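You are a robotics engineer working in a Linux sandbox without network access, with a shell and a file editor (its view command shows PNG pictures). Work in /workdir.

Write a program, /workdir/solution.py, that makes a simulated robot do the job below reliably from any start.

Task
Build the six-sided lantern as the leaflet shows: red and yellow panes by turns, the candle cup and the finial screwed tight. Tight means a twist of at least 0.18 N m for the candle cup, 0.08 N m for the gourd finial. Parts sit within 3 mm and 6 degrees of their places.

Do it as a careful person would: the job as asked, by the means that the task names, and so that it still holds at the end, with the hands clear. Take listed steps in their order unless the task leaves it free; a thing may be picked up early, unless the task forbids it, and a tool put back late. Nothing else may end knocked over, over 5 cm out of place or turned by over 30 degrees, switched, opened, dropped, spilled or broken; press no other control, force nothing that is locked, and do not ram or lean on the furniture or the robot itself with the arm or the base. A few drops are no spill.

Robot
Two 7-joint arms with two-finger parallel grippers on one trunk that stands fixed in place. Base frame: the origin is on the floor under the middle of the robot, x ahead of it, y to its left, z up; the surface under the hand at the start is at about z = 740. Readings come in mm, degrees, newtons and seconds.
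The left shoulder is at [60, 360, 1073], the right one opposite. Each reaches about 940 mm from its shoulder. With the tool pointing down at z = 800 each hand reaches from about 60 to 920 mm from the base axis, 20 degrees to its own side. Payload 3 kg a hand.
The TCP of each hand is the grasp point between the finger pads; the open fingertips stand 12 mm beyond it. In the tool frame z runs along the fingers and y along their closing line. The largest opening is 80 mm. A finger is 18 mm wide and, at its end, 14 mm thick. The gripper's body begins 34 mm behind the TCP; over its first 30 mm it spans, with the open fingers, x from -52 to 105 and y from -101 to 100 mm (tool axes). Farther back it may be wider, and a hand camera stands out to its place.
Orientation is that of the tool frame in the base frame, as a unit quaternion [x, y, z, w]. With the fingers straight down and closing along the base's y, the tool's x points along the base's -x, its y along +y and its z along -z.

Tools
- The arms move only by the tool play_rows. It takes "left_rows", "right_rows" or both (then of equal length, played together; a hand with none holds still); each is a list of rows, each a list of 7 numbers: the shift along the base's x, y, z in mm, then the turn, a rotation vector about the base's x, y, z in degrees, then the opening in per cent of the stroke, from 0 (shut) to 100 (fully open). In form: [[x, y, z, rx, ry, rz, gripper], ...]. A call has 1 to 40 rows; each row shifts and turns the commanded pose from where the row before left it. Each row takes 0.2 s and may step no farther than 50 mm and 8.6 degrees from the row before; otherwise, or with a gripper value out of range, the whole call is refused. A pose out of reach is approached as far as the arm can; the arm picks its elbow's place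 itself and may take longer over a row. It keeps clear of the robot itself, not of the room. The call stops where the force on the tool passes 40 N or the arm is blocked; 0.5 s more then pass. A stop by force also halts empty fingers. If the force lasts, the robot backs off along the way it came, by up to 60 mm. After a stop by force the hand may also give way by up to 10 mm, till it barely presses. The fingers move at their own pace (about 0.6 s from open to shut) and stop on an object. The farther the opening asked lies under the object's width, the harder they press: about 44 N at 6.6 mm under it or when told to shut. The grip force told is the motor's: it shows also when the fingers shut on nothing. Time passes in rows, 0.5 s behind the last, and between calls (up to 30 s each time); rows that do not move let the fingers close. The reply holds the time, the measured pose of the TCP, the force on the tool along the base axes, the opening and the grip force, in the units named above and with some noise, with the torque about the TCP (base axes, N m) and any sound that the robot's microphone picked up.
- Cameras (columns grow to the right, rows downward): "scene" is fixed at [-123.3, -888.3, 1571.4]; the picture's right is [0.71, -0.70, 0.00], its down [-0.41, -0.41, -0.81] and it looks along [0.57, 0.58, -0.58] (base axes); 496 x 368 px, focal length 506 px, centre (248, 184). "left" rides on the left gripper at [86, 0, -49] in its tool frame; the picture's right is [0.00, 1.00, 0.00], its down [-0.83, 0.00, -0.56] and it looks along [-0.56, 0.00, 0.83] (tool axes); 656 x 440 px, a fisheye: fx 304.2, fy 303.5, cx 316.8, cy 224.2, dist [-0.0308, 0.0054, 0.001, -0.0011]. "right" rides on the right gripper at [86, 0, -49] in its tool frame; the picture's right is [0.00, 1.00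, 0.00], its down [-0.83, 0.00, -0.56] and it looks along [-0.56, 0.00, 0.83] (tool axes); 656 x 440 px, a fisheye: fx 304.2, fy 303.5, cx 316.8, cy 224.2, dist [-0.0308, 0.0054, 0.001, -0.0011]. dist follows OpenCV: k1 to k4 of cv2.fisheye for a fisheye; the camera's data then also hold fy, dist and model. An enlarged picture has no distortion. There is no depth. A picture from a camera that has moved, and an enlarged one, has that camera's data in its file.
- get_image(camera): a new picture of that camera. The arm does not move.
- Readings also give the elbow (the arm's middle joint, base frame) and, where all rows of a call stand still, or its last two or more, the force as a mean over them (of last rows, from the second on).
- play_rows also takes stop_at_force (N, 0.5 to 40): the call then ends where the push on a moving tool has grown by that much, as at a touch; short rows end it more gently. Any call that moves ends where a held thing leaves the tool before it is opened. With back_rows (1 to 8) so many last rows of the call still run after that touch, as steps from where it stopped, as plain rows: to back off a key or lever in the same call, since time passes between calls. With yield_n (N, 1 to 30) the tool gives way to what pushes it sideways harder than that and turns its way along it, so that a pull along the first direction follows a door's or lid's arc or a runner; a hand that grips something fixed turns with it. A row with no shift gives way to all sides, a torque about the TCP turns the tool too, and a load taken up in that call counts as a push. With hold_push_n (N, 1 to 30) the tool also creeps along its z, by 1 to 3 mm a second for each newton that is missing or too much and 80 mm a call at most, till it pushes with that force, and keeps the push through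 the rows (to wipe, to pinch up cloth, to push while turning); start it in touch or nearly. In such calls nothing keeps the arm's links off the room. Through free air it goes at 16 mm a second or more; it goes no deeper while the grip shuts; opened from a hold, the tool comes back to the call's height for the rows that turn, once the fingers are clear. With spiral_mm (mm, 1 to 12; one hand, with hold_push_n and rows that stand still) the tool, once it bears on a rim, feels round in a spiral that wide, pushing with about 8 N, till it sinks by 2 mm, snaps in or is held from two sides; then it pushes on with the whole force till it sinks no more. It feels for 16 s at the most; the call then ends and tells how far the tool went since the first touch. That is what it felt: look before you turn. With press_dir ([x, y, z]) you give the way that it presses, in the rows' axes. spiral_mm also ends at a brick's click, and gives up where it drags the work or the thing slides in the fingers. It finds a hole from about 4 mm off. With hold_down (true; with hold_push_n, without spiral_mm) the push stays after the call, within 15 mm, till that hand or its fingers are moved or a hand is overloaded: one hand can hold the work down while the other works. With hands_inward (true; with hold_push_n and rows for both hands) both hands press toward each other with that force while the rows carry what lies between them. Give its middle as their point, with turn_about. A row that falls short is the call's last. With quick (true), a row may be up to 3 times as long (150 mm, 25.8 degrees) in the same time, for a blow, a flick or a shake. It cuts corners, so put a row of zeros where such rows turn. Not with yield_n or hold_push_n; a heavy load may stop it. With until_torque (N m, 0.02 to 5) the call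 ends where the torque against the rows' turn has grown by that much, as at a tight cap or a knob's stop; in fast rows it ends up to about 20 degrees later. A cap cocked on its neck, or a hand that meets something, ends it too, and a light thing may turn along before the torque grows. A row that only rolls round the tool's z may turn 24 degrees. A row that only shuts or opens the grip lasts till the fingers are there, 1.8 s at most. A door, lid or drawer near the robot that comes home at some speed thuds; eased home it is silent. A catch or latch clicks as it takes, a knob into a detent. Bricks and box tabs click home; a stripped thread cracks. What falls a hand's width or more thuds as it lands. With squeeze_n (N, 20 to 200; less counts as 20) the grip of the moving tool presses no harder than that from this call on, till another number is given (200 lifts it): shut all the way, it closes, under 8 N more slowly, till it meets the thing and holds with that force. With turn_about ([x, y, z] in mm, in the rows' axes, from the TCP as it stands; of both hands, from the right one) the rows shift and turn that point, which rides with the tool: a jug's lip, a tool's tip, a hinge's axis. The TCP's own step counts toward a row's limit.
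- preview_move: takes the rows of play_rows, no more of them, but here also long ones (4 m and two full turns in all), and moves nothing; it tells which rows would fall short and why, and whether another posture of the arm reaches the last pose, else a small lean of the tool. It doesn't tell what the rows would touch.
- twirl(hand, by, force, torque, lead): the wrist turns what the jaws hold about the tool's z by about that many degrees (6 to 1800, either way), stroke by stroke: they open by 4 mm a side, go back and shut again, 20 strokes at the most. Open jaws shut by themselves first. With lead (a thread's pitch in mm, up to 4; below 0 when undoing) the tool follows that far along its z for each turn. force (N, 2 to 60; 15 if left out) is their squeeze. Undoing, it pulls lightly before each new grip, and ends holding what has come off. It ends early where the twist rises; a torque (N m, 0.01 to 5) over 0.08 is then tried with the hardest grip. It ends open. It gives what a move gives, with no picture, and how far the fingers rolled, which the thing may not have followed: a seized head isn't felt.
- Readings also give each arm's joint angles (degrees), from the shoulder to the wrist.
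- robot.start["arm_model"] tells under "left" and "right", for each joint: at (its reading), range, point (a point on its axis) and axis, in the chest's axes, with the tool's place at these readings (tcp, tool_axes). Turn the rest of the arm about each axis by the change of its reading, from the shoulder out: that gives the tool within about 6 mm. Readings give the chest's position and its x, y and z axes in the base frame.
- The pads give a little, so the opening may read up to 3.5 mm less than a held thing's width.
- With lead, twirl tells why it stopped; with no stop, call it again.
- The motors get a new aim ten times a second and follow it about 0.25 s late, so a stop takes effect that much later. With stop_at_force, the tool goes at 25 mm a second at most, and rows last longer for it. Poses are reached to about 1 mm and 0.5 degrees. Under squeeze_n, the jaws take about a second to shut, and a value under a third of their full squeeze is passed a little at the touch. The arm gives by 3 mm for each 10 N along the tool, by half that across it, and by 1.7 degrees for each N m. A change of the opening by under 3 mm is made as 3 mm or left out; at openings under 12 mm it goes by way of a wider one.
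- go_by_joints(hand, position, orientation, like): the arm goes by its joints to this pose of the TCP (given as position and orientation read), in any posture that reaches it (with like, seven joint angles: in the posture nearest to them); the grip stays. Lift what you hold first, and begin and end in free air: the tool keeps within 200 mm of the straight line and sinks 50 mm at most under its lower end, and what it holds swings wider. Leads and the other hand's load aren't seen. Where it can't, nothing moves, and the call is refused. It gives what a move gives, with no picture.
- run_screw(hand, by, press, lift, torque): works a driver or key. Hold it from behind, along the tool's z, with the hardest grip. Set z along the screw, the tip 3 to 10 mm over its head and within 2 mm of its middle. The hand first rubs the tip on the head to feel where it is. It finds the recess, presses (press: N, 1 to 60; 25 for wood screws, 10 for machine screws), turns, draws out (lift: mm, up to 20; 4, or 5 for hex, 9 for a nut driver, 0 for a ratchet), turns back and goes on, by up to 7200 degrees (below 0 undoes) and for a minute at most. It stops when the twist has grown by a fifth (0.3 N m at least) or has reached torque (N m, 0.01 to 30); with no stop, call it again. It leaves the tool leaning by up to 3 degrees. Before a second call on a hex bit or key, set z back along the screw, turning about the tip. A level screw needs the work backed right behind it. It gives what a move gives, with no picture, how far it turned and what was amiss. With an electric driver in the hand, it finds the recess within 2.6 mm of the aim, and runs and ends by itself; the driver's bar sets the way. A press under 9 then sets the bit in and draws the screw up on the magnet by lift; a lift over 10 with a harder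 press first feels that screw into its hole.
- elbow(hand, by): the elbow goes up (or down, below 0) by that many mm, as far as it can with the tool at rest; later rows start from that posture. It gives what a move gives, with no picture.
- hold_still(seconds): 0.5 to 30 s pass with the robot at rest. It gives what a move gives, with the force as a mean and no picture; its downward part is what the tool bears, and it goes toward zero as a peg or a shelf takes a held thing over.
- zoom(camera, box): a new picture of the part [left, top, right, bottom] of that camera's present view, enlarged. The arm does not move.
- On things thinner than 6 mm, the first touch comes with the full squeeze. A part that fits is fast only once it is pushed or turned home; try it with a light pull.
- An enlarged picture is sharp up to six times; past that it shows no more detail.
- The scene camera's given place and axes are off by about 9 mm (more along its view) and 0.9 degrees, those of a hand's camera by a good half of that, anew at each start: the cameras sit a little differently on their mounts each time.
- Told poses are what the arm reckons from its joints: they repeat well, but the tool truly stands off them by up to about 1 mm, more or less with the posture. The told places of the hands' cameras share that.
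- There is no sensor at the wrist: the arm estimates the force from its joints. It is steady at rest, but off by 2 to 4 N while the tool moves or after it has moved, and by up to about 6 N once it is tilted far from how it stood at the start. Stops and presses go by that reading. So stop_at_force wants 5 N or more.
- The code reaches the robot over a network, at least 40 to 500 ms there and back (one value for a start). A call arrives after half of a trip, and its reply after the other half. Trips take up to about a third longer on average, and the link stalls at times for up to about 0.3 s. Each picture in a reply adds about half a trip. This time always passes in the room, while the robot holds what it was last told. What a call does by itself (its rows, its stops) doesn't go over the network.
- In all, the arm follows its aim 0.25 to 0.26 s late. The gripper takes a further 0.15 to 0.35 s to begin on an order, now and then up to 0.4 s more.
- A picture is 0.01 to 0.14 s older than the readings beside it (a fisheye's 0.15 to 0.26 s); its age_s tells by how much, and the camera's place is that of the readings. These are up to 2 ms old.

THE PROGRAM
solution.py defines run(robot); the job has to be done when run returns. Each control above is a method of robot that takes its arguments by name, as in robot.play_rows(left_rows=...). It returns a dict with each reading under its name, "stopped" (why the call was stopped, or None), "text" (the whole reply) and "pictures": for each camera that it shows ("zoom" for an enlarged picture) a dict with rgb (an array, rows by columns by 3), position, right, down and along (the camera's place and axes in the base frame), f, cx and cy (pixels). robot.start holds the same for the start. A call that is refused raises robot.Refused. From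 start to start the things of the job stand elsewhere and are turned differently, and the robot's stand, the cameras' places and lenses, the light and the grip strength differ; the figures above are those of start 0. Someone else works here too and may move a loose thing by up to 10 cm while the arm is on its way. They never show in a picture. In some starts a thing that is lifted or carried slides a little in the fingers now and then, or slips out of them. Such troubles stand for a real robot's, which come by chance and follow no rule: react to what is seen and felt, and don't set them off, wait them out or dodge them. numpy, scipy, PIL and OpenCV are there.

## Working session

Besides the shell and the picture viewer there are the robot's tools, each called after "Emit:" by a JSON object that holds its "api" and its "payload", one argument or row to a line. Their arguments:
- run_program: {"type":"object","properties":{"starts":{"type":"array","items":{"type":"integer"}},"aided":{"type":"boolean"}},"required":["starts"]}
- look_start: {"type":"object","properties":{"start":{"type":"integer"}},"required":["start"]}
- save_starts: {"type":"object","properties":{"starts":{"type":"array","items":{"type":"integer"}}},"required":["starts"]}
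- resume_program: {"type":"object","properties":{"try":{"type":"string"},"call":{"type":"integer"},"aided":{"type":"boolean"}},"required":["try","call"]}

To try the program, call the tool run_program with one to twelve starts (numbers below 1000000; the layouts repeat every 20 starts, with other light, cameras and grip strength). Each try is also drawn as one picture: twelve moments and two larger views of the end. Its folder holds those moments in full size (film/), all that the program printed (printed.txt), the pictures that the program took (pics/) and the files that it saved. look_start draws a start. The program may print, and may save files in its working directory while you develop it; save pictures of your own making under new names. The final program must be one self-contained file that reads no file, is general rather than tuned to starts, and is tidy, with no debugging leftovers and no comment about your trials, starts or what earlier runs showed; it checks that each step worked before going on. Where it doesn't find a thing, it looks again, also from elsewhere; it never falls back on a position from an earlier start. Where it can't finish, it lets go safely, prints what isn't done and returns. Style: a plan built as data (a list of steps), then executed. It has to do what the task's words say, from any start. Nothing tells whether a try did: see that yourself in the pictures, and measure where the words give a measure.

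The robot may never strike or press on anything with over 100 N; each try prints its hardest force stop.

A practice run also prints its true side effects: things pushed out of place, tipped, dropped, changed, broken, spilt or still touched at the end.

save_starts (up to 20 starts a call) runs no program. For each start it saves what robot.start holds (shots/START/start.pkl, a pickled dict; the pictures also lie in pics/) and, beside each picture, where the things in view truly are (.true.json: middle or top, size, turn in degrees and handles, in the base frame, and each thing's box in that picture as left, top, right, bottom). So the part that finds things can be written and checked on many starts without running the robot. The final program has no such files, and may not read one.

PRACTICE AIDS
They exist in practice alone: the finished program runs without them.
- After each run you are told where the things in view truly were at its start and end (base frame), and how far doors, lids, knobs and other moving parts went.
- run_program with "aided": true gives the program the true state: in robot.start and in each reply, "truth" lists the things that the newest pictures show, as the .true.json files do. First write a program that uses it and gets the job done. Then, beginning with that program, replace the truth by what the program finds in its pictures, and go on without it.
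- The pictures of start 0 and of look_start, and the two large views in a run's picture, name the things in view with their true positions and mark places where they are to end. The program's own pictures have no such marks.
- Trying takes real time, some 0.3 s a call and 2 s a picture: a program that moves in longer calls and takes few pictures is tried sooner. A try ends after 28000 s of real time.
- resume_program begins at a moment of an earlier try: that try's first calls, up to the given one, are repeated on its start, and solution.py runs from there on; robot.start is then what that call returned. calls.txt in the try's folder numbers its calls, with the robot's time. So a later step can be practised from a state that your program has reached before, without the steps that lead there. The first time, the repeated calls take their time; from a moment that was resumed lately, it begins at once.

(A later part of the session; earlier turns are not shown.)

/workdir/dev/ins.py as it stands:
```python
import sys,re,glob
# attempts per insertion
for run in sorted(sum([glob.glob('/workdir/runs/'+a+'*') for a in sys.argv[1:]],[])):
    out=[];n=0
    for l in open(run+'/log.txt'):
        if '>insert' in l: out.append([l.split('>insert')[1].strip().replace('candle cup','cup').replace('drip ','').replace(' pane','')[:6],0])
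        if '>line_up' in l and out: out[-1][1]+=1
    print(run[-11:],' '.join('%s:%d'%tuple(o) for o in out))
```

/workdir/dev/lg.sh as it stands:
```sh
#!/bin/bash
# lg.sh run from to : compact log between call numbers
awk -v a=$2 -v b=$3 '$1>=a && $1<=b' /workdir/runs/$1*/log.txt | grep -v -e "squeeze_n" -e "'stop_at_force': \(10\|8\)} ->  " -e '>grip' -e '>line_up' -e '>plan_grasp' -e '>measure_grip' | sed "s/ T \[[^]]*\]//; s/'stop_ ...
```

Emit:
{"api": "run_program", "payload": {
  "starts": [48,49,52,53,55,56,57,59],
  "aided": true
}}

```text
start 48: the program ran to its end; ended at 1168 s after 688 calls; force stops 0; side effects: lantern pane0 is still touched; picture: runs/023_start48/film.png
truly, at the start (base frame, mm): lantern base middle [482.0, 7.0, 763.0], turned 89.0 degrees; drip pan middle [493.0, -180.0, 746.0], turned -87.0 degrees; battery candle middle [403.0, -139.0, 775.0], turned -58.0 degrees; red lantern pane middle [656.0, 257.0, 806.0], turned -98.0 degrees; yellow lantern pane middle [722.0, 247.0, 806.0], turned -98.0 degrees; red lantern pane middle [646.0, 185.0, 806.0], turned -98.0 degrees; yellow lantern pane middle [711.0, 176.0, 806.0], turned -98.0 degrees; red lantern pane middle [701.0, 105.0, 806.0], turned -98.0 degrees; yellow lantern pane middle [636.0, 114.0, 806.0], turned -98.0 degrees; lantern roof middle [638.0, -51.0, 772.0], turned -96.0 degrees; candle cup middle [574.0, -183.0, 757.0], turned 41.0 degrees; gourd finial middle [419.0, -211.0, 753.0], turned -177.0 degrees; panel holder middle [673.0, 182.0, 750.0], turned -98.0 degrees; leaflet middle [853.0, 56.0, 873.0], turned -89.0 degrees; steel infuser middle [553.0, -430.0, 759.0], turned -90.0 degrees; small clay pot middle [653.0, -469.0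, 765.0], turned -78.0 degrees
truly, at the end (base frame, mm): lantern base middle [481.0, 7.0, 763.0], turned 79.0 degrees; drip pan middle [481.0, 7.0, 778.0], turned -93.0 degrees; battery candle middle [480.0, 7.0, 827.0], turned -61.0 degrees; red lantern pane middle [651.0, 258.0, 840.0], turned 82.0 degrees; yellow lantern pane middle [722.0, 247.0, 806.0], turned -98.0 degrees; red lantern pane middle [528.0, -2.0, 817.0], turned -101.0 degrees; yellow lantern pane middle [711.0, 176.0, 806.0], turned -98.0 degrees; red lantern pane middle [449.0, -29.0, 817.0], turned -41.0 degrees; yellow lantern pane middle [636.0, 114.0, 806.0], turned -98.0 degrees; lantern roof middle [638.0, -51.0, 772.0], turned -96.0 degrees; candle cup middle [481.0, 7.0, 791.0], turned 20.0 degrees; gourd finial middle [419.0, -211.0, 753.0], turned -177.0 degrees; panel holder middle [673.0, 182.0, 750.0], turned -98.0 degrees; leaflet middle [853.0, 56.0, 873.0], turned -89.0 degrees; small pitcher middle [448.0, -460.0, 771.0], turned -110.0 degrees; tasting cup middle [428.0, -570.0, 756.0], turned -90.0 degrees
stand red pane 3 in its slot: the red pane slipped out of the fingers
stand red pane 3 in its slot: the red pane slipped out of the fingers
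stand red pane 3 in its slot: the fingers shut to 0 mm instead of 6 mm
stand red pane 3 in its slot: the red pane slipped out of the fingers
stand red pane 3 in its slot: the red pane slipped out of the fingers
stand red pane 3 in its slot: the left hand did not arrive: out of reach
take the hands away: the left hand did not arrive: out of reach
take the hands away: the left hand did not arrive: out of reach
take the hands away: the left hand did not arrive: out of reach
take the hands away: the left hand did not arrive: out of reach
take the hands away: the left hand did not arrive: out of reach
take the hands away: the left hand did not arrive: out of reach
Not done: stand red pane 3 in its slot; stand yellow pane 1 in its slot; stand yellow pane 2 in its slot; stand yellow pane 3 in its slot; set the roof on the panes; set the finial on the roof; screw the finial tight; square the roof

start 49: the program ran to its end; ended at 1005 s after 535 calls; force stops 0; side effects: none; picture: runs/023_start49/film.png
truly, at the start (base frame, mm): lantern base middle [644.0, -100.0, 763.0], turned 87.0 degrees; drip pan middle [504.0, -130.0, 746.0], turned 25.0 degrees; battery candle middle [551.0, -380.0, 775.0], turned 71.0 degrees; red lantern pane middle [540.0, 217.0, 806.0], turned -119.0 degrees; yellow lantern pane middle [597.0, 185.0, 806.0], turned -119.0 degrees; red lantern pane middle [504.0, 155.0, 806.0], turned -119.0 degrees; yellow lantern pane middle [562.0, 122.0, 806.0], turned -119.0 degrees; red lantern pane middle [526.0, 60.0, 806.0], turned -119.0 degrees; yellow lantern pane middle [469.0, 92.0, 806.0], turned -119.0 degrees; lantern roof middle [674.0, -325.0, 772.0], turned 92.0 degrees; candle cup middle [489.0, -223.0,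 757.0], turned 53.0 degrees; gourd finial middle [497.0, -317.0, 753.0], turned 133.0 degrees; panel holder middle [528.0, 141.0, 750.0], turned -119.0 degrees; steel infuser middle [603.0, -480.0, 759.0], turned -90.0 degrees; small pitcher middle [498.0, -510.0, 771.0], turned -110.0 degrees; leaflet middle [895.0, -153.0, 873.0], turned -97.0 degrees
truly, at the end (base frame, mm): lantern base middle [645.0, -99.0, 763.0], turned 74.0 degrees; drip pan middle [644.0, -99.0, 778.0], turned 13.0 degrees; battery candle middle [645.0, -99.0, 827.0], turned 70.0 degrees; red lantern pane middle [679.0, -65.0, 817.0], turned -46.0 degrees; yellow lantern pane middle [633.0, -53.0, 817.0], turned -166.0 degrees; red lantern pane middle [657.0, -145.0, 817.0], turned -165.0 degrees; yellow lantern pane middle [611.0, -132.0, 817.0], turned -46.0 degrees; red lantern pane middle [599.0, -86.0, 817.0], turned -106.0 degrees; yellow lantern pane middle [691.0, -112.0, 817.0], turned -106.0 degrees; lantern roof middle [646.0, -99.0, 900.0], turned 74.0 degrees; candle cup middle [645.0, -99.0, 791.0], turned 31.0 degrees; gourd finial middle [646.0, -99.0, 939.0], turned -7.0 degrees; small pitcher middle [498.0, -510.0, 771.0], turned -110.0 degrees; tasting cup middle [478.0, -620.0, 756.0], turned -90.0 degrees; tasting cup middle [473.0, -710.0, 756.0], turned -90.0 degrees; steel infuser middle [603.0, -480.0, 759.0], turned -90.0 degrees
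set the finial on the roof: the finial slipped out of the fingers
The lantern is built.

start 52: the program ran to its end; ended at 1054 s after 604 calls; force stops 0; side effects: none; picture: runs/023_start52/film.png
truly, at the start (base frame, mm): lantern base middle [640.0, -104.0, 763.0], turned -83.0 degrees; drip pan middle [468.0, -187.0, 746.0], turned 6.0 degrees; battery candle middle [457.0, -403.0, 775.0], turned -162.0 degrees; red lantern pane middle [549.0, 184.0, 806.0], turned -86.0 degrees; yellow lantern pane middle [615.0, 188.0, 806.0], turned -86.0 degrees; red lantern pane middle [554.0, 112.0, 806.0], turned -86.0 degrees; yellow lantern pane middle [620.0, 116.0, 806.0], turned -86.0 degrees; red lantern pane middle [624.0, 44.0, 806.0], turned -86.0 degrees; yellow lantern pane middle [558.0, 40.0, 806.0], turned -86.0 degrees; lantern roof middle [686.0, -350.0, 772.0], turned 174.0 degrees; candle cup middle [511.0, -257.0, 757.0], turned -147.0 degrees; gourd finial middle [500.0, -344.0, 753.0], turned -162.0 degrees; panel holder middle [581.0, 113.0, 750.0], turned -86.0 degrees; steel infuser middle [603.0, -530.0, 759.0], turned -90.0 degrees; small pitcher middle [498.0, -560.0, 771.0], turned -110.0 degrees
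truly, at the end (base frame, mm): lantern base middle [641.0, -101.0, 763.0], turned -91.0 degrees; drip pan middle [641.0, -102.0, 778.0], turned -3.0 degrees; red lantern pane middle [593.0, -100.0, 817.0], turned -92.0 degrees; yellow lantern pane middle [617.0, -142.0, 817.0], turned -31.0 degrees; red lantern pane middle [666.0, -60.0, 817.0], turned -32.0 degrees; yellow lantern pane middle [618.0, -59.0, 817.0], turned -152.0 degrees; red lantern pane middle [665.0, -143.0, 817.0], turned -152.0 degrees; yellow lantern pane middle [689.0, -103.0, 817.0], turned -92.0 degrees; lantern roof middle [642.0, -101.0, 900.0], turned -152.0 degrees; candle cup middle [641.0, -101.0, 791.0], turned -172.0 degrees; gourd finial middle [642.0, -101.0, 939.0], turned 87.0 degrees; small pitcher middle [498.0, -560.0, 771.0], turned -110.0 degrees; tasting cup middle [478.0, -670.0, 756.0], turned -90.0 degrees; steel infuser middle [603.0, -530.0, 759.0], turned -90.0 degrees; clay pot lid middle [598.0, -615.0, 753.0], turned -90.0 degrees; tasting cup middle [473.0, -760.0, 756.0], turned -90.0 degrees
stand yellow pane 1 in its slot: the yellow pane slipped out of the fingers
set the roof on the panes: the roof is not at its seat
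The lantern is built.

start 53: the program ran to its end; ended at 975 s after 563 calls; force stops 0; side effects: none; picture: runs/023_start53/film.png
truly, at the start (base frame, mm): lantern base middle [539.0, -127.0, 763.0], turned -94.0 degrees; drip pan middle [400.0, -125.0, 746.0], turned -127.0 degrees; battery candle middle [406.0, -380.0, 775.0], turned 13.0 degrees; red lantern pane middle [434.0, 188.0, 806.0], turned -87.0 degrees; yellow lantern pane middle [500.0, 192.0, 806.0], turned -87.0 degrees; red lantern pane middle [439.0, 116.0, 806.0], turned -87.0 degrees; yellow lantern pane middle [504.0, 120.0, 806.0], turned -87.0 degrees; red lantern pane middle [509.0, 48.0, 806.0], turned -87.0 degrees; yellow lantern pane middle [443.0, 44.0, 806.0], turned -87.0 degrees; lantern roof middle [598.0, -346.0, 772.0], turned 2.0 degrees; candle cup middle [352.0, -343.0, 757.0], turned 58.0 degrees; gourd finial middle [335.0, -260.0, 759.0], turned -73.0 degrees; panel holder middle [466.0, 118.0, 750.0], turned -87.0 degrees; steel infuser middle [503.0, -530.0, 759.0], turned -90.0 degrees; small pitcher middle [398.0, -560.0, 771.0], turned -110.0 degrees; leaflet middle [827.0, -220.0, 873.0], turned -83.0 degrees
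truly, at the end (base frame, mm): lantern base middle [538.0, -129.0, 763.0], turned -100.0 degrees; drip pan middle [538.0, -129.0, 778.0], turned -129.0 degrees; battery candle middle [538.0, -129.0, 827.0], turned 13.0 degrees; red lantern pane middle [490.0, -121.0, 818.0], turned -101.0 degrees; yellow lantern pane middle [506.0, -167.0, 818.0], turned -40.0 degrees; red lantern pane middle [568.0, -94.0, 818.0], turned -40.0 degrees; yellow lantern pane middle [521.0, -85.0, 818.0], turned -160.0 degrees; red lantern pane middle [554.0, -175.0, 817.0], turned -160.0 degrees; yellow lantern pane middle [584.0, -138.0, 818.0], turned -101.0 degrees; lantern roof middle [536.0, -131.0, 900.0], turned 18.0 degrees; candle cup middle [538.0, -129.0, 791.0], turned 49.0 degrees; gourd finial middle [536.0, -131.0, 939.0], turned -62.0 degrees; small pitcher middle [398.0, -560.0, 771.0], turned -110.0 degrees; steel infuser middle [503.0, -530.0, 759.0], turned -90.0 degrees; tasting cup middle [378.0, -670.0, 756.0], turned -90.0 degrees; clay pot lid middle [498.0, -615.0, 753.0], turned -90.0 degrees
square the roof: the roof is not at its seat
square the roof: 'NoneType' object has no attribute 'pose'
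square the roof: 'NoneType' object has no attribute 'pose'
square the roof: 'NoneType' object has no attribute 'pose'
square the roof: 'NoneType' object has no attribute 'pose'
square the roof: 'NoneType' object has no attribute 'pose'
Not done: square the roof

start 55: the program ran to its end; ended at 1042 s after 558 calls; force stops 0; side effects: none; picture: runs/023_start55/film.png
truly, at the start (base frame, mm): lantern base middle [442.0, 50.0, 763.0], turned -92.0 degrees; drip pan middle [440.0, -72.0, 746.0], turned -85.0 degrees; battery candle middle [461.0, -322.0, 775.0], turned -119.0 degrees; red lantern pane middle [656.0, 218.0, 806.0], turned -98.0 degrees; yellow lantern pane middle [721.0, 209.0, 806.0], turned -98.0 degrees; red lantern pane middle [646.0, 146.0, 806.0], turned -98.0 degrees; yellow lantern pane middle [712.0, 138.0, 806.0], turned -98.0 degrees; red lantern pane middle [702.0, 66.0, 806.0], turned -98.0 degrees; yellow lantern pane middle [637.0, 75.0, 806.0], turned -98.0 degrees; lantern roof middle [693.0, -317.0, 772.0], turned -51.0 degrees; candle cup middle [586.0, -168.0, 757.0], turned -55.0 degrees; gourd finial middle [425.0, -214.0, 753.0], turned -98.0 degrees; panel holder middle [673.0, 143.0, 750.0], turned -98.0 degrees; leaflet middle [875.0, 39.0, 873.0], turned -85.0 degrees; steel infuser middle [553.0, -480.0, 759.0], turned -90.0 degrees
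truly, at the end (base frame, mm): lantern base middle [440.0, 53.0, 763.0], turned -92.0 degrees; drip pan middle [440.0, 53.0, 778.0], turned -91.0 degrees; battery candle middle [440.0, 53.0, 827.0], turned -81.0 degrees; red lantern pane middle [418.0, 95.0, 817.0], turned -153.0 degrees; yellow lantern pane middle [392.0, 55.0, 817.0], turned -93.0 degrees; red lantern pane middle [415.0, 12.0, 817.0], turned -32.0 degrees; yellow lantern pane middle [466.0, 93.0, 817.0], turned -33.0 degrees; red lantern pane middle [488.0, 51.0, 817.0], turned -93.0 degrees; yellow lantern pane middle [462.0, 11.0, 817.0], turned -152.0 degrees; lantern roof middle [441.0, 53.0, 900.0], turned 28.0 degrees; candle cup middle [440.0, 53.0, 791.0], turned -68.0 degrees; gourd finial middle [441.0, 53.0, 939.0], turned 102.0 degrees; small pitcher middle [448.0, -510.0, 771.0], turned -110.0 degrees; tasting cup middle [428.0, -620.0, 756.0], turned -90.0 degrees; steel infuser middle [553.0, -480.0, 759.0], turned -90.0 degrees; clay pot lid middle [548.0, -565.0, 753.0], turned -90.0 degrees
The lantern is built.

start 56: the program ran to its end; ended at 1096 s after 584 calls; force stops 0; side effects: none; picture: runs/023_start56/film.png
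truly, at the start (base frame, mm): lantern base middle [697.0, -25.0, 763.0], turned -3.0 degrees; drip pan middle [515.0, -58.0, 746.0], turned -102.0 degrees; battery candle middle [536.0, -377.0, 775.0], turned 107.0 degrees; red lantern pane middle [604.0, 271.0, 806.0], turned -64.0 degrees; yellow lantern pane middle [663.0, 300.0, 806.0], turned -64.0 degrees; red lantern pane middle [635.0, 206.0, 806.0], turned -64.0 degrees; yellow lantern pane middle [695.0, 235.0, 806.0], turned -64.0 degrees; red lantern pane middle [726.0, 171.0, 806.0], turned -64.0 degrees; yellow lantern pane middle [667.0, 142.0, 806.0], turned -64.0 degrees; lantern roof middle [684.0, -200.0, 772.0], turned 180.0 degrees; candle cup middle [714.0, -337.0, 757.0], turned 58.0 degrees; gourd finial middle [500.0, -207.0, 753.0], turned 1.0 degrees; panel holder middle [660.0, 218.0, 750.0], turned -64.0 degrees; steel infuser middle [653.0, -430.0, 759.0], turned -90.0 degrees; leaflet middle [940.0, -13.0, 873.0], turned -105.0 degrees; small pitcher middle [548.0, -460.0, 771.0], turned -110.0 degrees
truly, at the end (base frame, mm): lantern base middle [580.0, -19.0, 763.0], turned -5.0 degrees; drip pan middle [581.0, -19.0, 778.0], turned -108.0 degrees; battery candle middle [580.0, -18.0, 827.0], turned 134.0 degrees; red lantern pane middle [576.0, -65.0, 818.0], turned -5.0 degrees; yellow lantern pane middle [619.0, -46.0, 817.0], turned -125.0 degrees; red lantern pane middle [624.0, 2.0, 817.0], turned -66.0 degrees; yellow lantern pane middle [537.0, -38.0, 818.0], turned -66.0 degrees; red lantern pane middle [541.0, 9.0, 817.0], turned -126.0 degrees; yellow lantern pane middle [584.0, 29.0, 817.0], turned -5.0 degrees; lantern roof middle [580.0, -17.0, 900.0], turned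 175.0 degrees; candle cup middle [580.0, -19.0, 791.0], turned 71.0 degrees; gourd finial middle [580.0, -17.0, 939.0], turned 158.0 degrees; small pitcher middle [548.0, -460.0, 771.0], turned -110.0 degrees; tasting cup middle [528.0, -570.0, 756.0], turned -90.0 degrees; tasting cup middle [523.0, -660.0, 756.0], turned -90.0 degrees
stand yellow pane 1 in its slot: the yellow pane is not at its seat
The lantern is built.

start 57: the program ran to its end; ended at 1001 s after 579 calls; force stops 0; side effects: none; picture: runs/023_start57/film.png
truly, at the start (base frame, mm): lantern base middle [629.0, -7.0, 763.0], turned -73.0 degrees; drip pan middle [448.0, 55.0, 746.0], turned -143.0 degrees; battery candle middle [459.0, -159.0, 775.0], turned -167.0 degrees; red lantern pane middle [450.0, 285.0, 806.0], turned -88.0 degrees; yellow lantern pane middle [516.0, 287.0, 806.0], turned -88.0 degrees; red lantern pane middle [453.0, 213.0, 806.0], turned -88.0 degrees; yellow lantern pane middle [519.0, 215.0, 806.0], turned -88.0 degrees; red lantern pane middle [521.0, 143.0, 806.0], turned -88.0 degrees; yellow lantern pane middle [455.0, 141.0, 806.0], turned -88.0 degrees; lantern roof middle [663.0, -255.0, 772.0], turned 110.0 degrees; candle cup middle [535.0, -200.0, 757.0], turned -126.0 degrees; gourd finial middle [408.0, -211.0, 753.0], turned -179.0 degrees; panel holder middle [480.0, 214.0, 750.0], turned -88.0 degrees; steel infuser middle [553.0, -430.0, 759.0], turned -90.0 degrees; small pitcher middle [448.0, -460.0, 771.0], turned -110.0 degrees; small clay pot middle [653.0, -469.0, 765.0], turned -78.0 degrees
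truly, at the end (base frame, mm): lantern base middle [627.0, -7.0, 763.0], turned -81.0 degrees; red lantern pane middle [675.0, 0.0, 817.0], turned -82.0 degrees; yellow lantern pane middle [645.0, 37.0, 817.0], turned -22.0 degrees; red lantern pane middle [610.0, -52.0, 817.0], turned -21.0 degrees; yellow lantern pane middle [658.0, -44.0, 817.0], turned -141.0 degrees; red lantern pane middle [597.0, 30.0, 817.0], turned -142.0 degrees; yellow lantern pane middle [580.0, -15.0, 817.0], turned -81.0 degrees; lantern roof middle [627.0, -8.0, 900.0], turned 98.0 degrees; gourd finial middle [627.0, -8.0, 939.0], turned 50.0 degrees; small pitcher middle [448.0, -460.0, 771.0], turned -110.0 degrees; tasting cup middle [428.0, -570.0, 756.0], turned -90.0 degrees; tasting cup middle [423.0, -660.0, 756.0], turned -90.0 degrees; clay pot lid middle [548.0, -515.0, 753.0], turned -90.0 degrees; steel infuser middle [553.0, -430.0, 759.0], turned -90.0 degrees; tasting cup middle [433.0, -755.0, 756.0], turned -90.0 degrees
square the roof: the roof is not at its seat
square the roof: 'NoneType' object has no attribute 'pose'
square the roof: 'NoneType' object has no attribute 'pose'
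square the roof: 'NoneType' object has no attribute 'pose'
square the roof: 'NoneType' object has no attribute 'pose'
square the roof: 'NoneType' object has no attribute 'pose'
Not done: square the roof

start 59: the program ran to its end; ended at 1000 s after 620 calls; force stops 0; side effects: none; picture: runs/023_start59/film.png
truly, at the start (base frame, mm): lantern base middle [691.0, -88.0, 763.0], turned 155.0 degrees; drip pan middle [532.0, -156.0, 746.0], turned -140.0 degrees; battery candle middle [547.0, -365.0, 775.0], turned 111.0 degrees; red lantern pane middle [636.0, 256.0, 806.0], turned -100.0 degrees; yellow lantern pane middle [701.0, 244.0, 806.0], turned -100.0 degrees; red lantern pane middle [623.0, 185.0, 806.0], turned -100.0 degrees; yellow lantern pane middle [688.0, 173.0, 806.0], turned -100.0 degrees; red lantern pane middle [675.0, 102.0, 806.0], turned -100.0 degrees; yellow lantern pane middle [610.0, 114.0, 806.0], turned -100.0 degrees; lantern roof middle [727.0, -369.0, 772.0], turned -2.0 degrees; candle cup middle [653.0, -248.0, 757.0], turned -2.0 degrees; gourd finial middle [458.0, -134.0, 753.0], turned -158.0 degrees; panel holder middle [650.0, 180.0, 750.0], turned -100.0 degrees; steel infuser middle [603.0, -480.0, 759.0], turned -90.0 degrees; small pitcher middle [498.0, -510.0, 771.0], turned -110.0 degrees
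truly, at the end (base frame, mm): lantern base middle [603.0, -45.0, 763.0], turned 148.0 degrees; drip pan middle [603.0, -45.0, 778.0], turned -148.0 degrees; battery candle middle [602.0, -45.0, 827.0], turned 116.0 degrees; red lantern pane middle [580.0, -3.0, 817.0], turned -153.0 degrees; yellow lantern pane middle [555.0, -43.0, 817.0], turned -93.0 degrees; red lantern pane middle [650.0, -47.0, 818.0], turned -93.0 degrees; yellow lantern pane middle [627.0, -5.0, 818.0], turned -32.0 degrees; red lantern pane middle [577.0, -86.0, 817.0], turned -33.0 degrees; yellow lantern pane middle [625.0, -88.0, 817.0], turned -153.0 degrees; lantern roof middle [601.0, -46.0, 900.0], turned 28.0 degrees; candle cup middle [603.0, -45.0, 791.0], turned -28.0 degrees; gourd finial middle [601.0, -46.0, 939.0], turned 104.0 degrees; small pitcher middle [498.0, -510.0, 771.0], turned -110.0 degrees; tasting cup middle [478.0, -620.0, 756.0], turned -90.0 degrees; tasting cup middle [473.0, -710.0, 756.0], turned -90.0 degrees; steel infuser middle [603.0, -480.0, 759.0], turned -90.0 degrees
stand red pane 2 in its slot: the red pane slipped out of the fingers
The lantern is built.
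```

```bash
cd /workdir; python dev/ins.py 023; n=$(grep "step 8 " runs/023_start48/log.txt | awk '{print $1}'); W=170 dev/lg.sh 023_start48 $n 9999 | grep -v ">confirm\|>check\|>recover\|>take\|>mount\|fits\|>examine\|>insert\|recognise\|saf: 25" | sed 's/F \[[^]]*\]//' | head -64
```

```text
023_start48 pan:1 cup:1 candle:1 red:1 red:1 red:1 red:1 red:1 red:1 red:1 red:1 red:1 red:1 red:1 red:2 red:1 red:1 red:1 red:1 red:1 red:1 red:1 red:6 red:6 red:1 red:1 red:1 red:1 red:2 red:1 red:1 red:1 red:1 red:1 red:1
023_start49 pan:1 cup:1 candle:1 red:1 red:1 red:1 yellow:1 yellow:1 yellow:1 roof:1 finial:1 finial:2
023_start52 pan:1 cup:1 candle:1 red:1 red:1 red:1 yellow:1 yellow:1 yellow:1 yellow:1 roof:1 roof:1 finial:1
023_start53 pan:1 cup:1 candle:1 red:2 red:1 red:1 yellow:1 yellow:1 yellow:1 roof:1 finial:1
023_start55 pan:1 cup:1 candle:1 red:4 red:1 red:1 yellow:1 yellow:2 yellow:1 roof:1 finial:1
023_start56 pan:1 cup:1 candle:1 red:3 red:1 red:1 yellow:1 yellow:1 yellow:3 roof:1 finial:1
023_start57 pan:1 cup:1 candle:1 red:1 red:1 red:1 yellow:1 yellow:1 yellow:1 roof:2 finial:2
023_start59 pan:1 cup:1 candle:4 red:1 red:1 red:3 red:1 yellow:3 yellow:3 yellow:1 roof:1 finial:1
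 220 412.0 = red pane [527.1 -2.2 758. ] tilt 0.0 yaw -101.2 | err [-0.9 -0.2 -0.5] true [528.0, -2.0, 818.0] tilt 0 yaw -101.0
 220 412.0 #### step 8 stand red pane 3 in its slot
 221 412.0 = grasp left tool [650.8 256.9 857.4] z [-0.0, -0.0, -1.0] yaw -98 in part [ 0. 0. 112.] w 6 44.05 merit 23
 224 417.5 = holder [672.5 180.2 739.5] tilt 0.0 yaw -98.4 | err [-0.5 -1.8 -0.5] true [673.0, 182.0, 750.0] tilt 0 yaw -98.0
 229 424.9 play 3 {saf: 7} -> [650.7 256.4 858. ] yaw -99  w 44.0
 232 431.1 play 13 {} -> row 9 (left held thing left the tool; the co [513.3 133.6 897.3] yaw -143  w 0.0
 232 431.1 !! line_up the red pane slipped out of the fingers
 234 434.4 play 6 {saf: 20} -> [513.1 133.8 922.3] yaw -143  w 10.0
 234 434.4 >search red pane
 244 453.9 = red pane [535.1 115.5 739.6] tilt 88.6 yaw -89.7 | err [-1.4 1.1 -2. ] true [477.0, 114.0, 743.0] tilt 90 yaw 91.0
 245 453.9 = grasp left tool [430.1 114.8 756. ] z [0.69, 0.01, -0.72] yaw -180 in part [ -0.1 13.9 105.3] w 50.0 60.0 merit -2
 248 463.0 = red pane [535.1 116.5 739.1] tilt 89.6 yaw -89.6 | err [-1.4 2.1 -3.5] true [477.0, 114.0, 743.0] tilt 90 yaw 91.0
 251 470.3 play 3 {saf: 7} -> [429.4 116. 753.5] yaw -180  w 59.7
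 253 474.2 >set_down 
 256 484.0 = in hand [ -0.1 14.9 105.6] [-35.5 34.9 -84.7] pose [651.7 256.1 832. ] tilt 0.5 yaw 81.5 | err [ 1. 0.6 -2.6] true [651.0, 255.0, 894.0] tilt 0 yaw -99.0
 257 484.0 = holder [670.6 183.1 739. ] tilt 0.0 yaw -98.4 | err [-2.4 1.1 -1. ] true [673.0, 182.0, 750.0] tilt 0 yaw -98.0
 262 494.0 play 15 {saf: 7} -> row 12 (left force changed by as much as was [633.4 261.1 849.1] yaw -8  w 49.4
 265 497.6 = grasp left tool [648.5 259.2 857. ] z [-0.0, -0.0, -1.0] yaw -98 in part [ 0. 0. 112.] w 6 44.05 merit 23
 268 504.4 = holder [672. 183.4 740. ] tilt 0.0 yaw -98.1 | err [-1. 1.4 0. ] true [673.0, 182.0, 750.0] tilt 0 yaw -98.0
 271 509.6 play 3 {saf: 7} -> [649. 259.1 858.1] yaw -98  w 44.3
 274 515.6 play 13 {} -> row 8 (left held thing left the tool; the co [529. 147.9 896.8] yaw -137  w 0.0
 274 515.6 !! line_up the red pane slipped out of the fingers
 276 519.0 play 6 {saf: 20} -> [529.2 148.3 921.2] yaw -137  w 10.0
 276 519.0 >search red pane
 286 538.8 = red pane [559.6 226.1 741.6] tilt 90.6 yaw 152.7 | err [-2.1 2. -2. ] true [589.0, 277.0, 743.0] tilt 90 yaw 153.0
 287 538.8 = grasp left tool [573.4 252.8 755.9] z [-0.15, -0.23, -0.96] yaw -117 in part [ 0.4 14.6 29.9] w 50.0 60.0 merit -32
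 290 546.0 = red pane [559.2 224. 739.2] tilt 88.7 yaw 152.5 | err [-2.3 -0.3 -2.4] true [589.0, 277.0, 743.0] tilt 90 yaw 153.0
 294 554.2 play 3 {saf: 7} -> [573.4 250.4 755.1] yaw -118  w 59.7
 296 558.1 >set_down 
 296 558.1 >plan_resting red pane
 299 564.9 play 10 {saf: 6} -> row 10 (left force changed by as much as was [472.2 193.3 756.1] yaw -64  w 49.1
 302 569.2 >search red pane
 312 592.0 = red pane [432.7 273. 742.4] tilt 90.5 yaw 26.1 | err [-1.1 0.6 -1.1] true [460.0, 219.0, 743.0] tilt 90 yaw -154.0
 313 592.0 preview left hand would fall short: row 7 (row 7: joint 5 at its end (1 is at the shoulder); short by 19.0 mm and 0.0 degrees; no clear posture reaches the las
 314 592.0 = grasp left tool [470.2 196.7 755.9] z [-0.22, 0.46, -0.86] yaw -64 in part [ 0.1 14.2 84.9] w 50.0 74.0 merit 3
 317 598.1 = red pane [433.5 271.4 745.5] tilt 92.6 yaw 26.6 | err [ 0.1 -0.8 -0.2] true [460.0, 219.0, 743.0] tilt 90 yaw -154.0
 321 606.5 play 4 {saf: 7} -> [472.5 195. 756.4] yaw -63  w 74.0
 323 610.9 >set_down 
 325 617.6 = in hand [ 0.1 15. 85.7] [-46.5 44.5 -81.4] pose [652.9 261.4 833.6] tilt 2.0 yaw 82.8 | err [2.2 0.2 3. ] true [649.0, 260.0, 890.0] tilt 177 yaw -98.0
 326 617.6 = holder [674.8 181.7 741. ] tilt 0.0 yaw -98.5 | err [ 1.8 -0.3 1. ] true [673.0, 182.0, 750.0] tilt 0 yaw -98.0
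 331 625.7 play 15 {saf: 7} -> row 3 (left force changed by as much as was [637.4 260.1 848.4] yaw -8  w 49.4
 334 628.9 = in hand [-0. 14.8 99.8] [-45.8 44.2 -81. ] pose [653.7 258.1 820.5] tilt 0.5 yaw 80.8 | err [ 2.2 0. -12. ] true [651.0, 258.0, 892.0] tilt 179 yaw -100.0
 335 628.9 = holder [674.7 181.6 740.7] tilt 0.0 yaw -98.5 | err [ 1.7 -0.4 0.7] true [673.0, 182.0, 750.0] tilt 0 yaw -98.0
 337 631.4 = in hand [-0.1 14.8 99.8] [-45.7 44.1 -81. ] pose [653.9 257. 833.7] tilt 0.6 yaw 81.2 | err [ 2.3 -0.9 -11.8] true [651.0, 258.0, 905.0] tilt 179 yaw -99.0
 338 631.4 = holder [674.3 181.5 741.1] tilt 0.0 yaw -98.5 | err [ 1.3 -0.5 1.1] true [673.0, 182.0, 750.0] tilt 0 yaw -98.0
 345 643.0 play 15 {saf: 7} -> row 11 (left force changed by as much as was [638.2 260. 848.6] yaw -8  w 49.4
 346 645.1 play 11 {saf: 20} -> row 7 (left force changed by as much as was [638.1 259.9 848.4] yaw -8  w 49.4
 350 649.4 = grasp left tool [652.3 257.6 859.1] z [-0.0, -0.0, -1.0] yaw -99 in part [ 0. -0. 112.] w 6 44.05 merit 23
 353 656.5 = holder [673.2 180.1 739.7] tilt 0.0 yaw -98.3 | err [ 0.2 -1.9 -0.3] true [673.0, 182.0, 750.0] tilt 0 yaw -98.0
 356 662.2 play 4 {saf: 7} -> [651.4 255.8 857.8] yaw -98  w 44.3
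 357 663.7 !! grip the fingers shut to 0 mm instead of 6 mm
 359 666.9 play 6 {saf: 20} -> [650.8 256.5 882.5] yaw -98  w 10.0
 359 666.9 >search red pane
 363 674.3 !! confirm the red pane is not at its seat
 363 674.3 = red pane None 
 373 693.4 = red pane [642.8 258. 750.9] tilt 37.4 yaw 81.8 | err [ -7.5 0.7 -10.8] true [686.0, 252.0, 809.0] tilt 142 yaw -98.0
 374 693.4 = grasp left tool [678.8 252.7 798.6] z [0.6, -0.08, -0.79] yaw -8 in part [ 0. 0. 60.] w 50.0 74.0 merit -18
 377 701.5 = red pane [643.1 257.9 752.1] tilt 39.0 yaw 79.4 | err [ -5.9 0.3 -10.7] true [686.0, 252.0, 809.0] tilt 142 yaw -98.0
 380 708.8 play 4 {saf: 7} -> [679.9 252.8 798.8] yaw -10  w 74.2
 382 712.7 >set_down 
 382 712.7 >plan_resting red pane
 385 721.2 play 11 {saf: 6} -> row 10 (left force changed by as much as was [460.8 218.9 755.1] yaw -65  w 50.5
 387 724.6 >search red pane
 397 746.5 = red pane [491.2 155.3 742.5] tilt 90.4 yaw -154.9 | err [-2.1 1.2 -0.9] true [468.0, 208.0, 743.0] tilt 90 yaw -155.0
```

View /workdir/runs/023_start48/film.png

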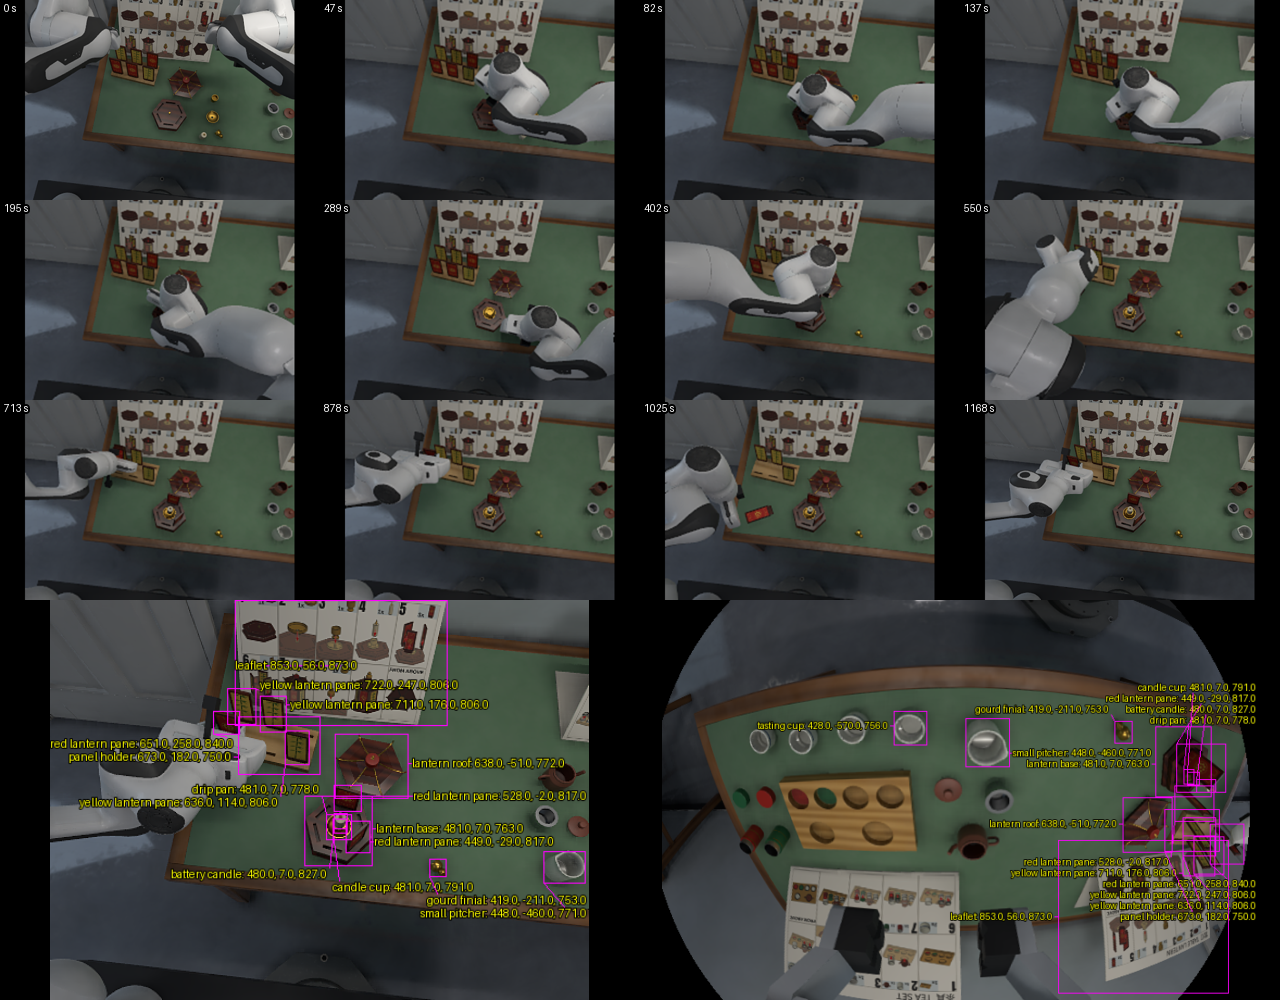

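```bash
cd /workdir && grep -h "left the tool" runs/023_*/log.txt | cut -c1-200; grep -B3 "left the tool" runs/023_start48/log.txt | grep "saf\|stop_at" | cut -c1-150; W=230 dev/lg.sh 023_start48 397 9999 | grep "grasp\|!!\|preview\|= red" | sed 's/F \[[^]]*\]//' | cut -c1-190 | head -40; grep -n "" runs/023_start48/calls.txt | sed -n 230,236p
```

```text
 232  431.1       play 13 {} -> row 9 (left held thing left the tool; the co [513.3 133.6 897.3] yaw -143 F [-0.4, -0.1, 1.0] T [0.2, -0.09, -0.21] w 0.0
 274  515.6       play 13 {} -> row 8 (left held thing left the tool; the co [529.  147.9 896.8] yaw -137 F [0.4, -0.3, 0.5] T [0.12, 0.07, -0.06] w 0.0
 408  767.0        play 35 {} -> row 15 (left held thing left the tool; the c [507.1 251.  938.1] yaw -103 F [1.1, -0.3, 1.0] T [0.16, 0.0, -0.07] w 20.0 heard: thud
 607 1054.3        play 35 {} -> row 4 (left held thing left the tool; the co [444.  265.7 885.1] yaw -65 F [1.8, -0.1, 1.7] T [0.29, 0.15, -0.13] w 0.0
 366  666.4       play 23 {} -> row 3 (right held thing left the tool; the c [ 502.2 -322.2  853.5] yaw 142 F [1.1, 0.9, -0.2] T [-0.31, 0.2, 0.04] w 8.7
 287  498.4       play 19 {} -> row 3 (right held thing left the tool; the c [551.9  40.6 967.9] yaw 94 F [0.8, 1.4, -1.6] T [0.07, 0.04, 0.08] w 0.0
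 263  439.4       play 19 {} -> row 3 (left held thing left the tool; the co [618.  185.6 939.8] yaw -102 F [-0.9, 1.8, 1.9] T [-0.24, -0.31, -0.15] w 0.0
 231  428.6      play 5 {'stop_at_force': 25} ->  [650.6 256.3 879.1] yaw -99 F [0.1, 0.0, 0.1] T [0.23, 0.02, -0.15] w 5.9
 273  513.3      play 5 {'stop_at_force': 25} ->  [649.3 259.6 880.1] yaw -98 F [1.2, 1.7, 0.2] T [-0.08, 0.07, -0.09] w 5.1
 397 746.5 = red pane [491.2 155.3 742.5] tilt 90.4 yaw -154.9 | err [-2.1 1.2 -0.9] true [468.0, 208.0, 743.0] tilt 90 yaw -155.0
 398 746.5 preview left hand would fall short: row 8 (row 8: joint 5 at its end (1 is at the shoulder); short by 4.0 mm and 0.0 degrees; no clear posture reaches the last pose from here; it 
 399 746.5 = grasp left tool [446.7 250.4 756.4] z [0.2, -0.46, -0.86] yaw -65 in part [ 0.2 14.6 104.9] w 50.0 74.0 merit 8
 402 752.5 = red pane [493. 152.7 742.4] tilt 89.4 yaw -154.9 | err [-0.3 -1.4 0.1] true [468.0, 208.0, 743.0] tilt 90 yaw -155.0
 408 767.0 !! line_up the red pane slipped out of the fingers
 420 790.4 = red pane [476.1 159.1 749.8] tilt 89.7 yaw 169.2 | err [-3.7 1.5 7.1] true [491.0, 216.0, 743.0] tilt 90 yaw 169.0
 421 790.4 = grasp left tool [495.8 262.2 760.7] z [-0.18, -0.47, -0.86] yaw -99 in part [ 1. 10.3 105.1] w 50.0 74.0 merit 5
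 424 797.9 = red pane [475.4 156.8 750.5] tilt 90.5 yaw 167.4 | err [-2.6 -1.1 7. ] true [491.0, 216.0, 743.0] tilt 90 yaw 169.0
 597 1036.3 = red pane [489.2 169.2 741.3] tilt 89.2 yaw -154.3 | err [-0.6 -0.2 -0.9] true [464.0, 223.0, 743.0] tilt 90 yaw -154.0
 598 1036.3 = grasp left tool [443.6 263.8 755.8] z [0.22, -0.44, -0.87] yaw -64 in part [ -0.1 13.1 105.2] w 50.0 74.0 merit 8
 601 1041.8 = red pane [488.7 170.6 741. ] tilt 87.4 yaw -154.6 | err [-0.8 1.3 0.8] true [464.0, 223.0, 743.0] tilt 90 yaw -154.0
 607 1054.3 !! line_up the red pane slipped out of the fingers
 619 1079.3 = red pane [488.9 198.4 740.2] tilt 89.0 yaw -139.9 | err [-1.4 -0.1 -1.8] true [452.0, 244.0, 743.0] tilt 90 yaw -140.0
 620 1079.3 preview left hand would fall short: row 8 (row 8: joint 5 at its end (1 is at the shoulder); short by 4.0 mm and 0.0 degrees; no clear posture reaches the last pose from here; it
 621 1079.3 preview left hand would fall short: row 8 (row 8: joint 5 at its end (1 is at the shoulder); short by 24.0 mm and 0.0 degrees; no clear posture reaches the last pose from here; i
 622 1079.3 = grasp left tool [434.2 263.4 756. ] z [0.31, -0.38, -0.87] yaw -50 in part [ 0.1 14.3 85.3] w 50.0 74.0 merit 2
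 625 1086.7 = red pane [489.3 197.5 739.4] tilt 87.9 yaw -140.3 | err [-0.6 -0.7 -1.4] true [452.0, 244.0, 743.0] tilt 90 yaw -140.0
 653 1130.5 !! insert the left hand did not arrive: out of reach
 658 1135.2 !! insert the left hand did not arrive: out of reach
 664 1141.8 !! insert the left hand did not arrive: out of reach
 670 1148.6 !! insert the left hand did not arrive: out of reach
 676 1155.2 !! insert the left hand did not arrive: out of reach
 682 1161.8 !! insert the left hand did not arrive: out of reach
 688 1168.4 !! insert the left hand did not arrive: out of reach
230:230 426.7 s play_rows
231:231 428.6 s play_rows
232:232 431.1 s play_rows
233:233 432.5 s play_rows
234:234 434.4 s play_rows
235:235 437.3 s play_rows
236:236 437.4 s get_image
```

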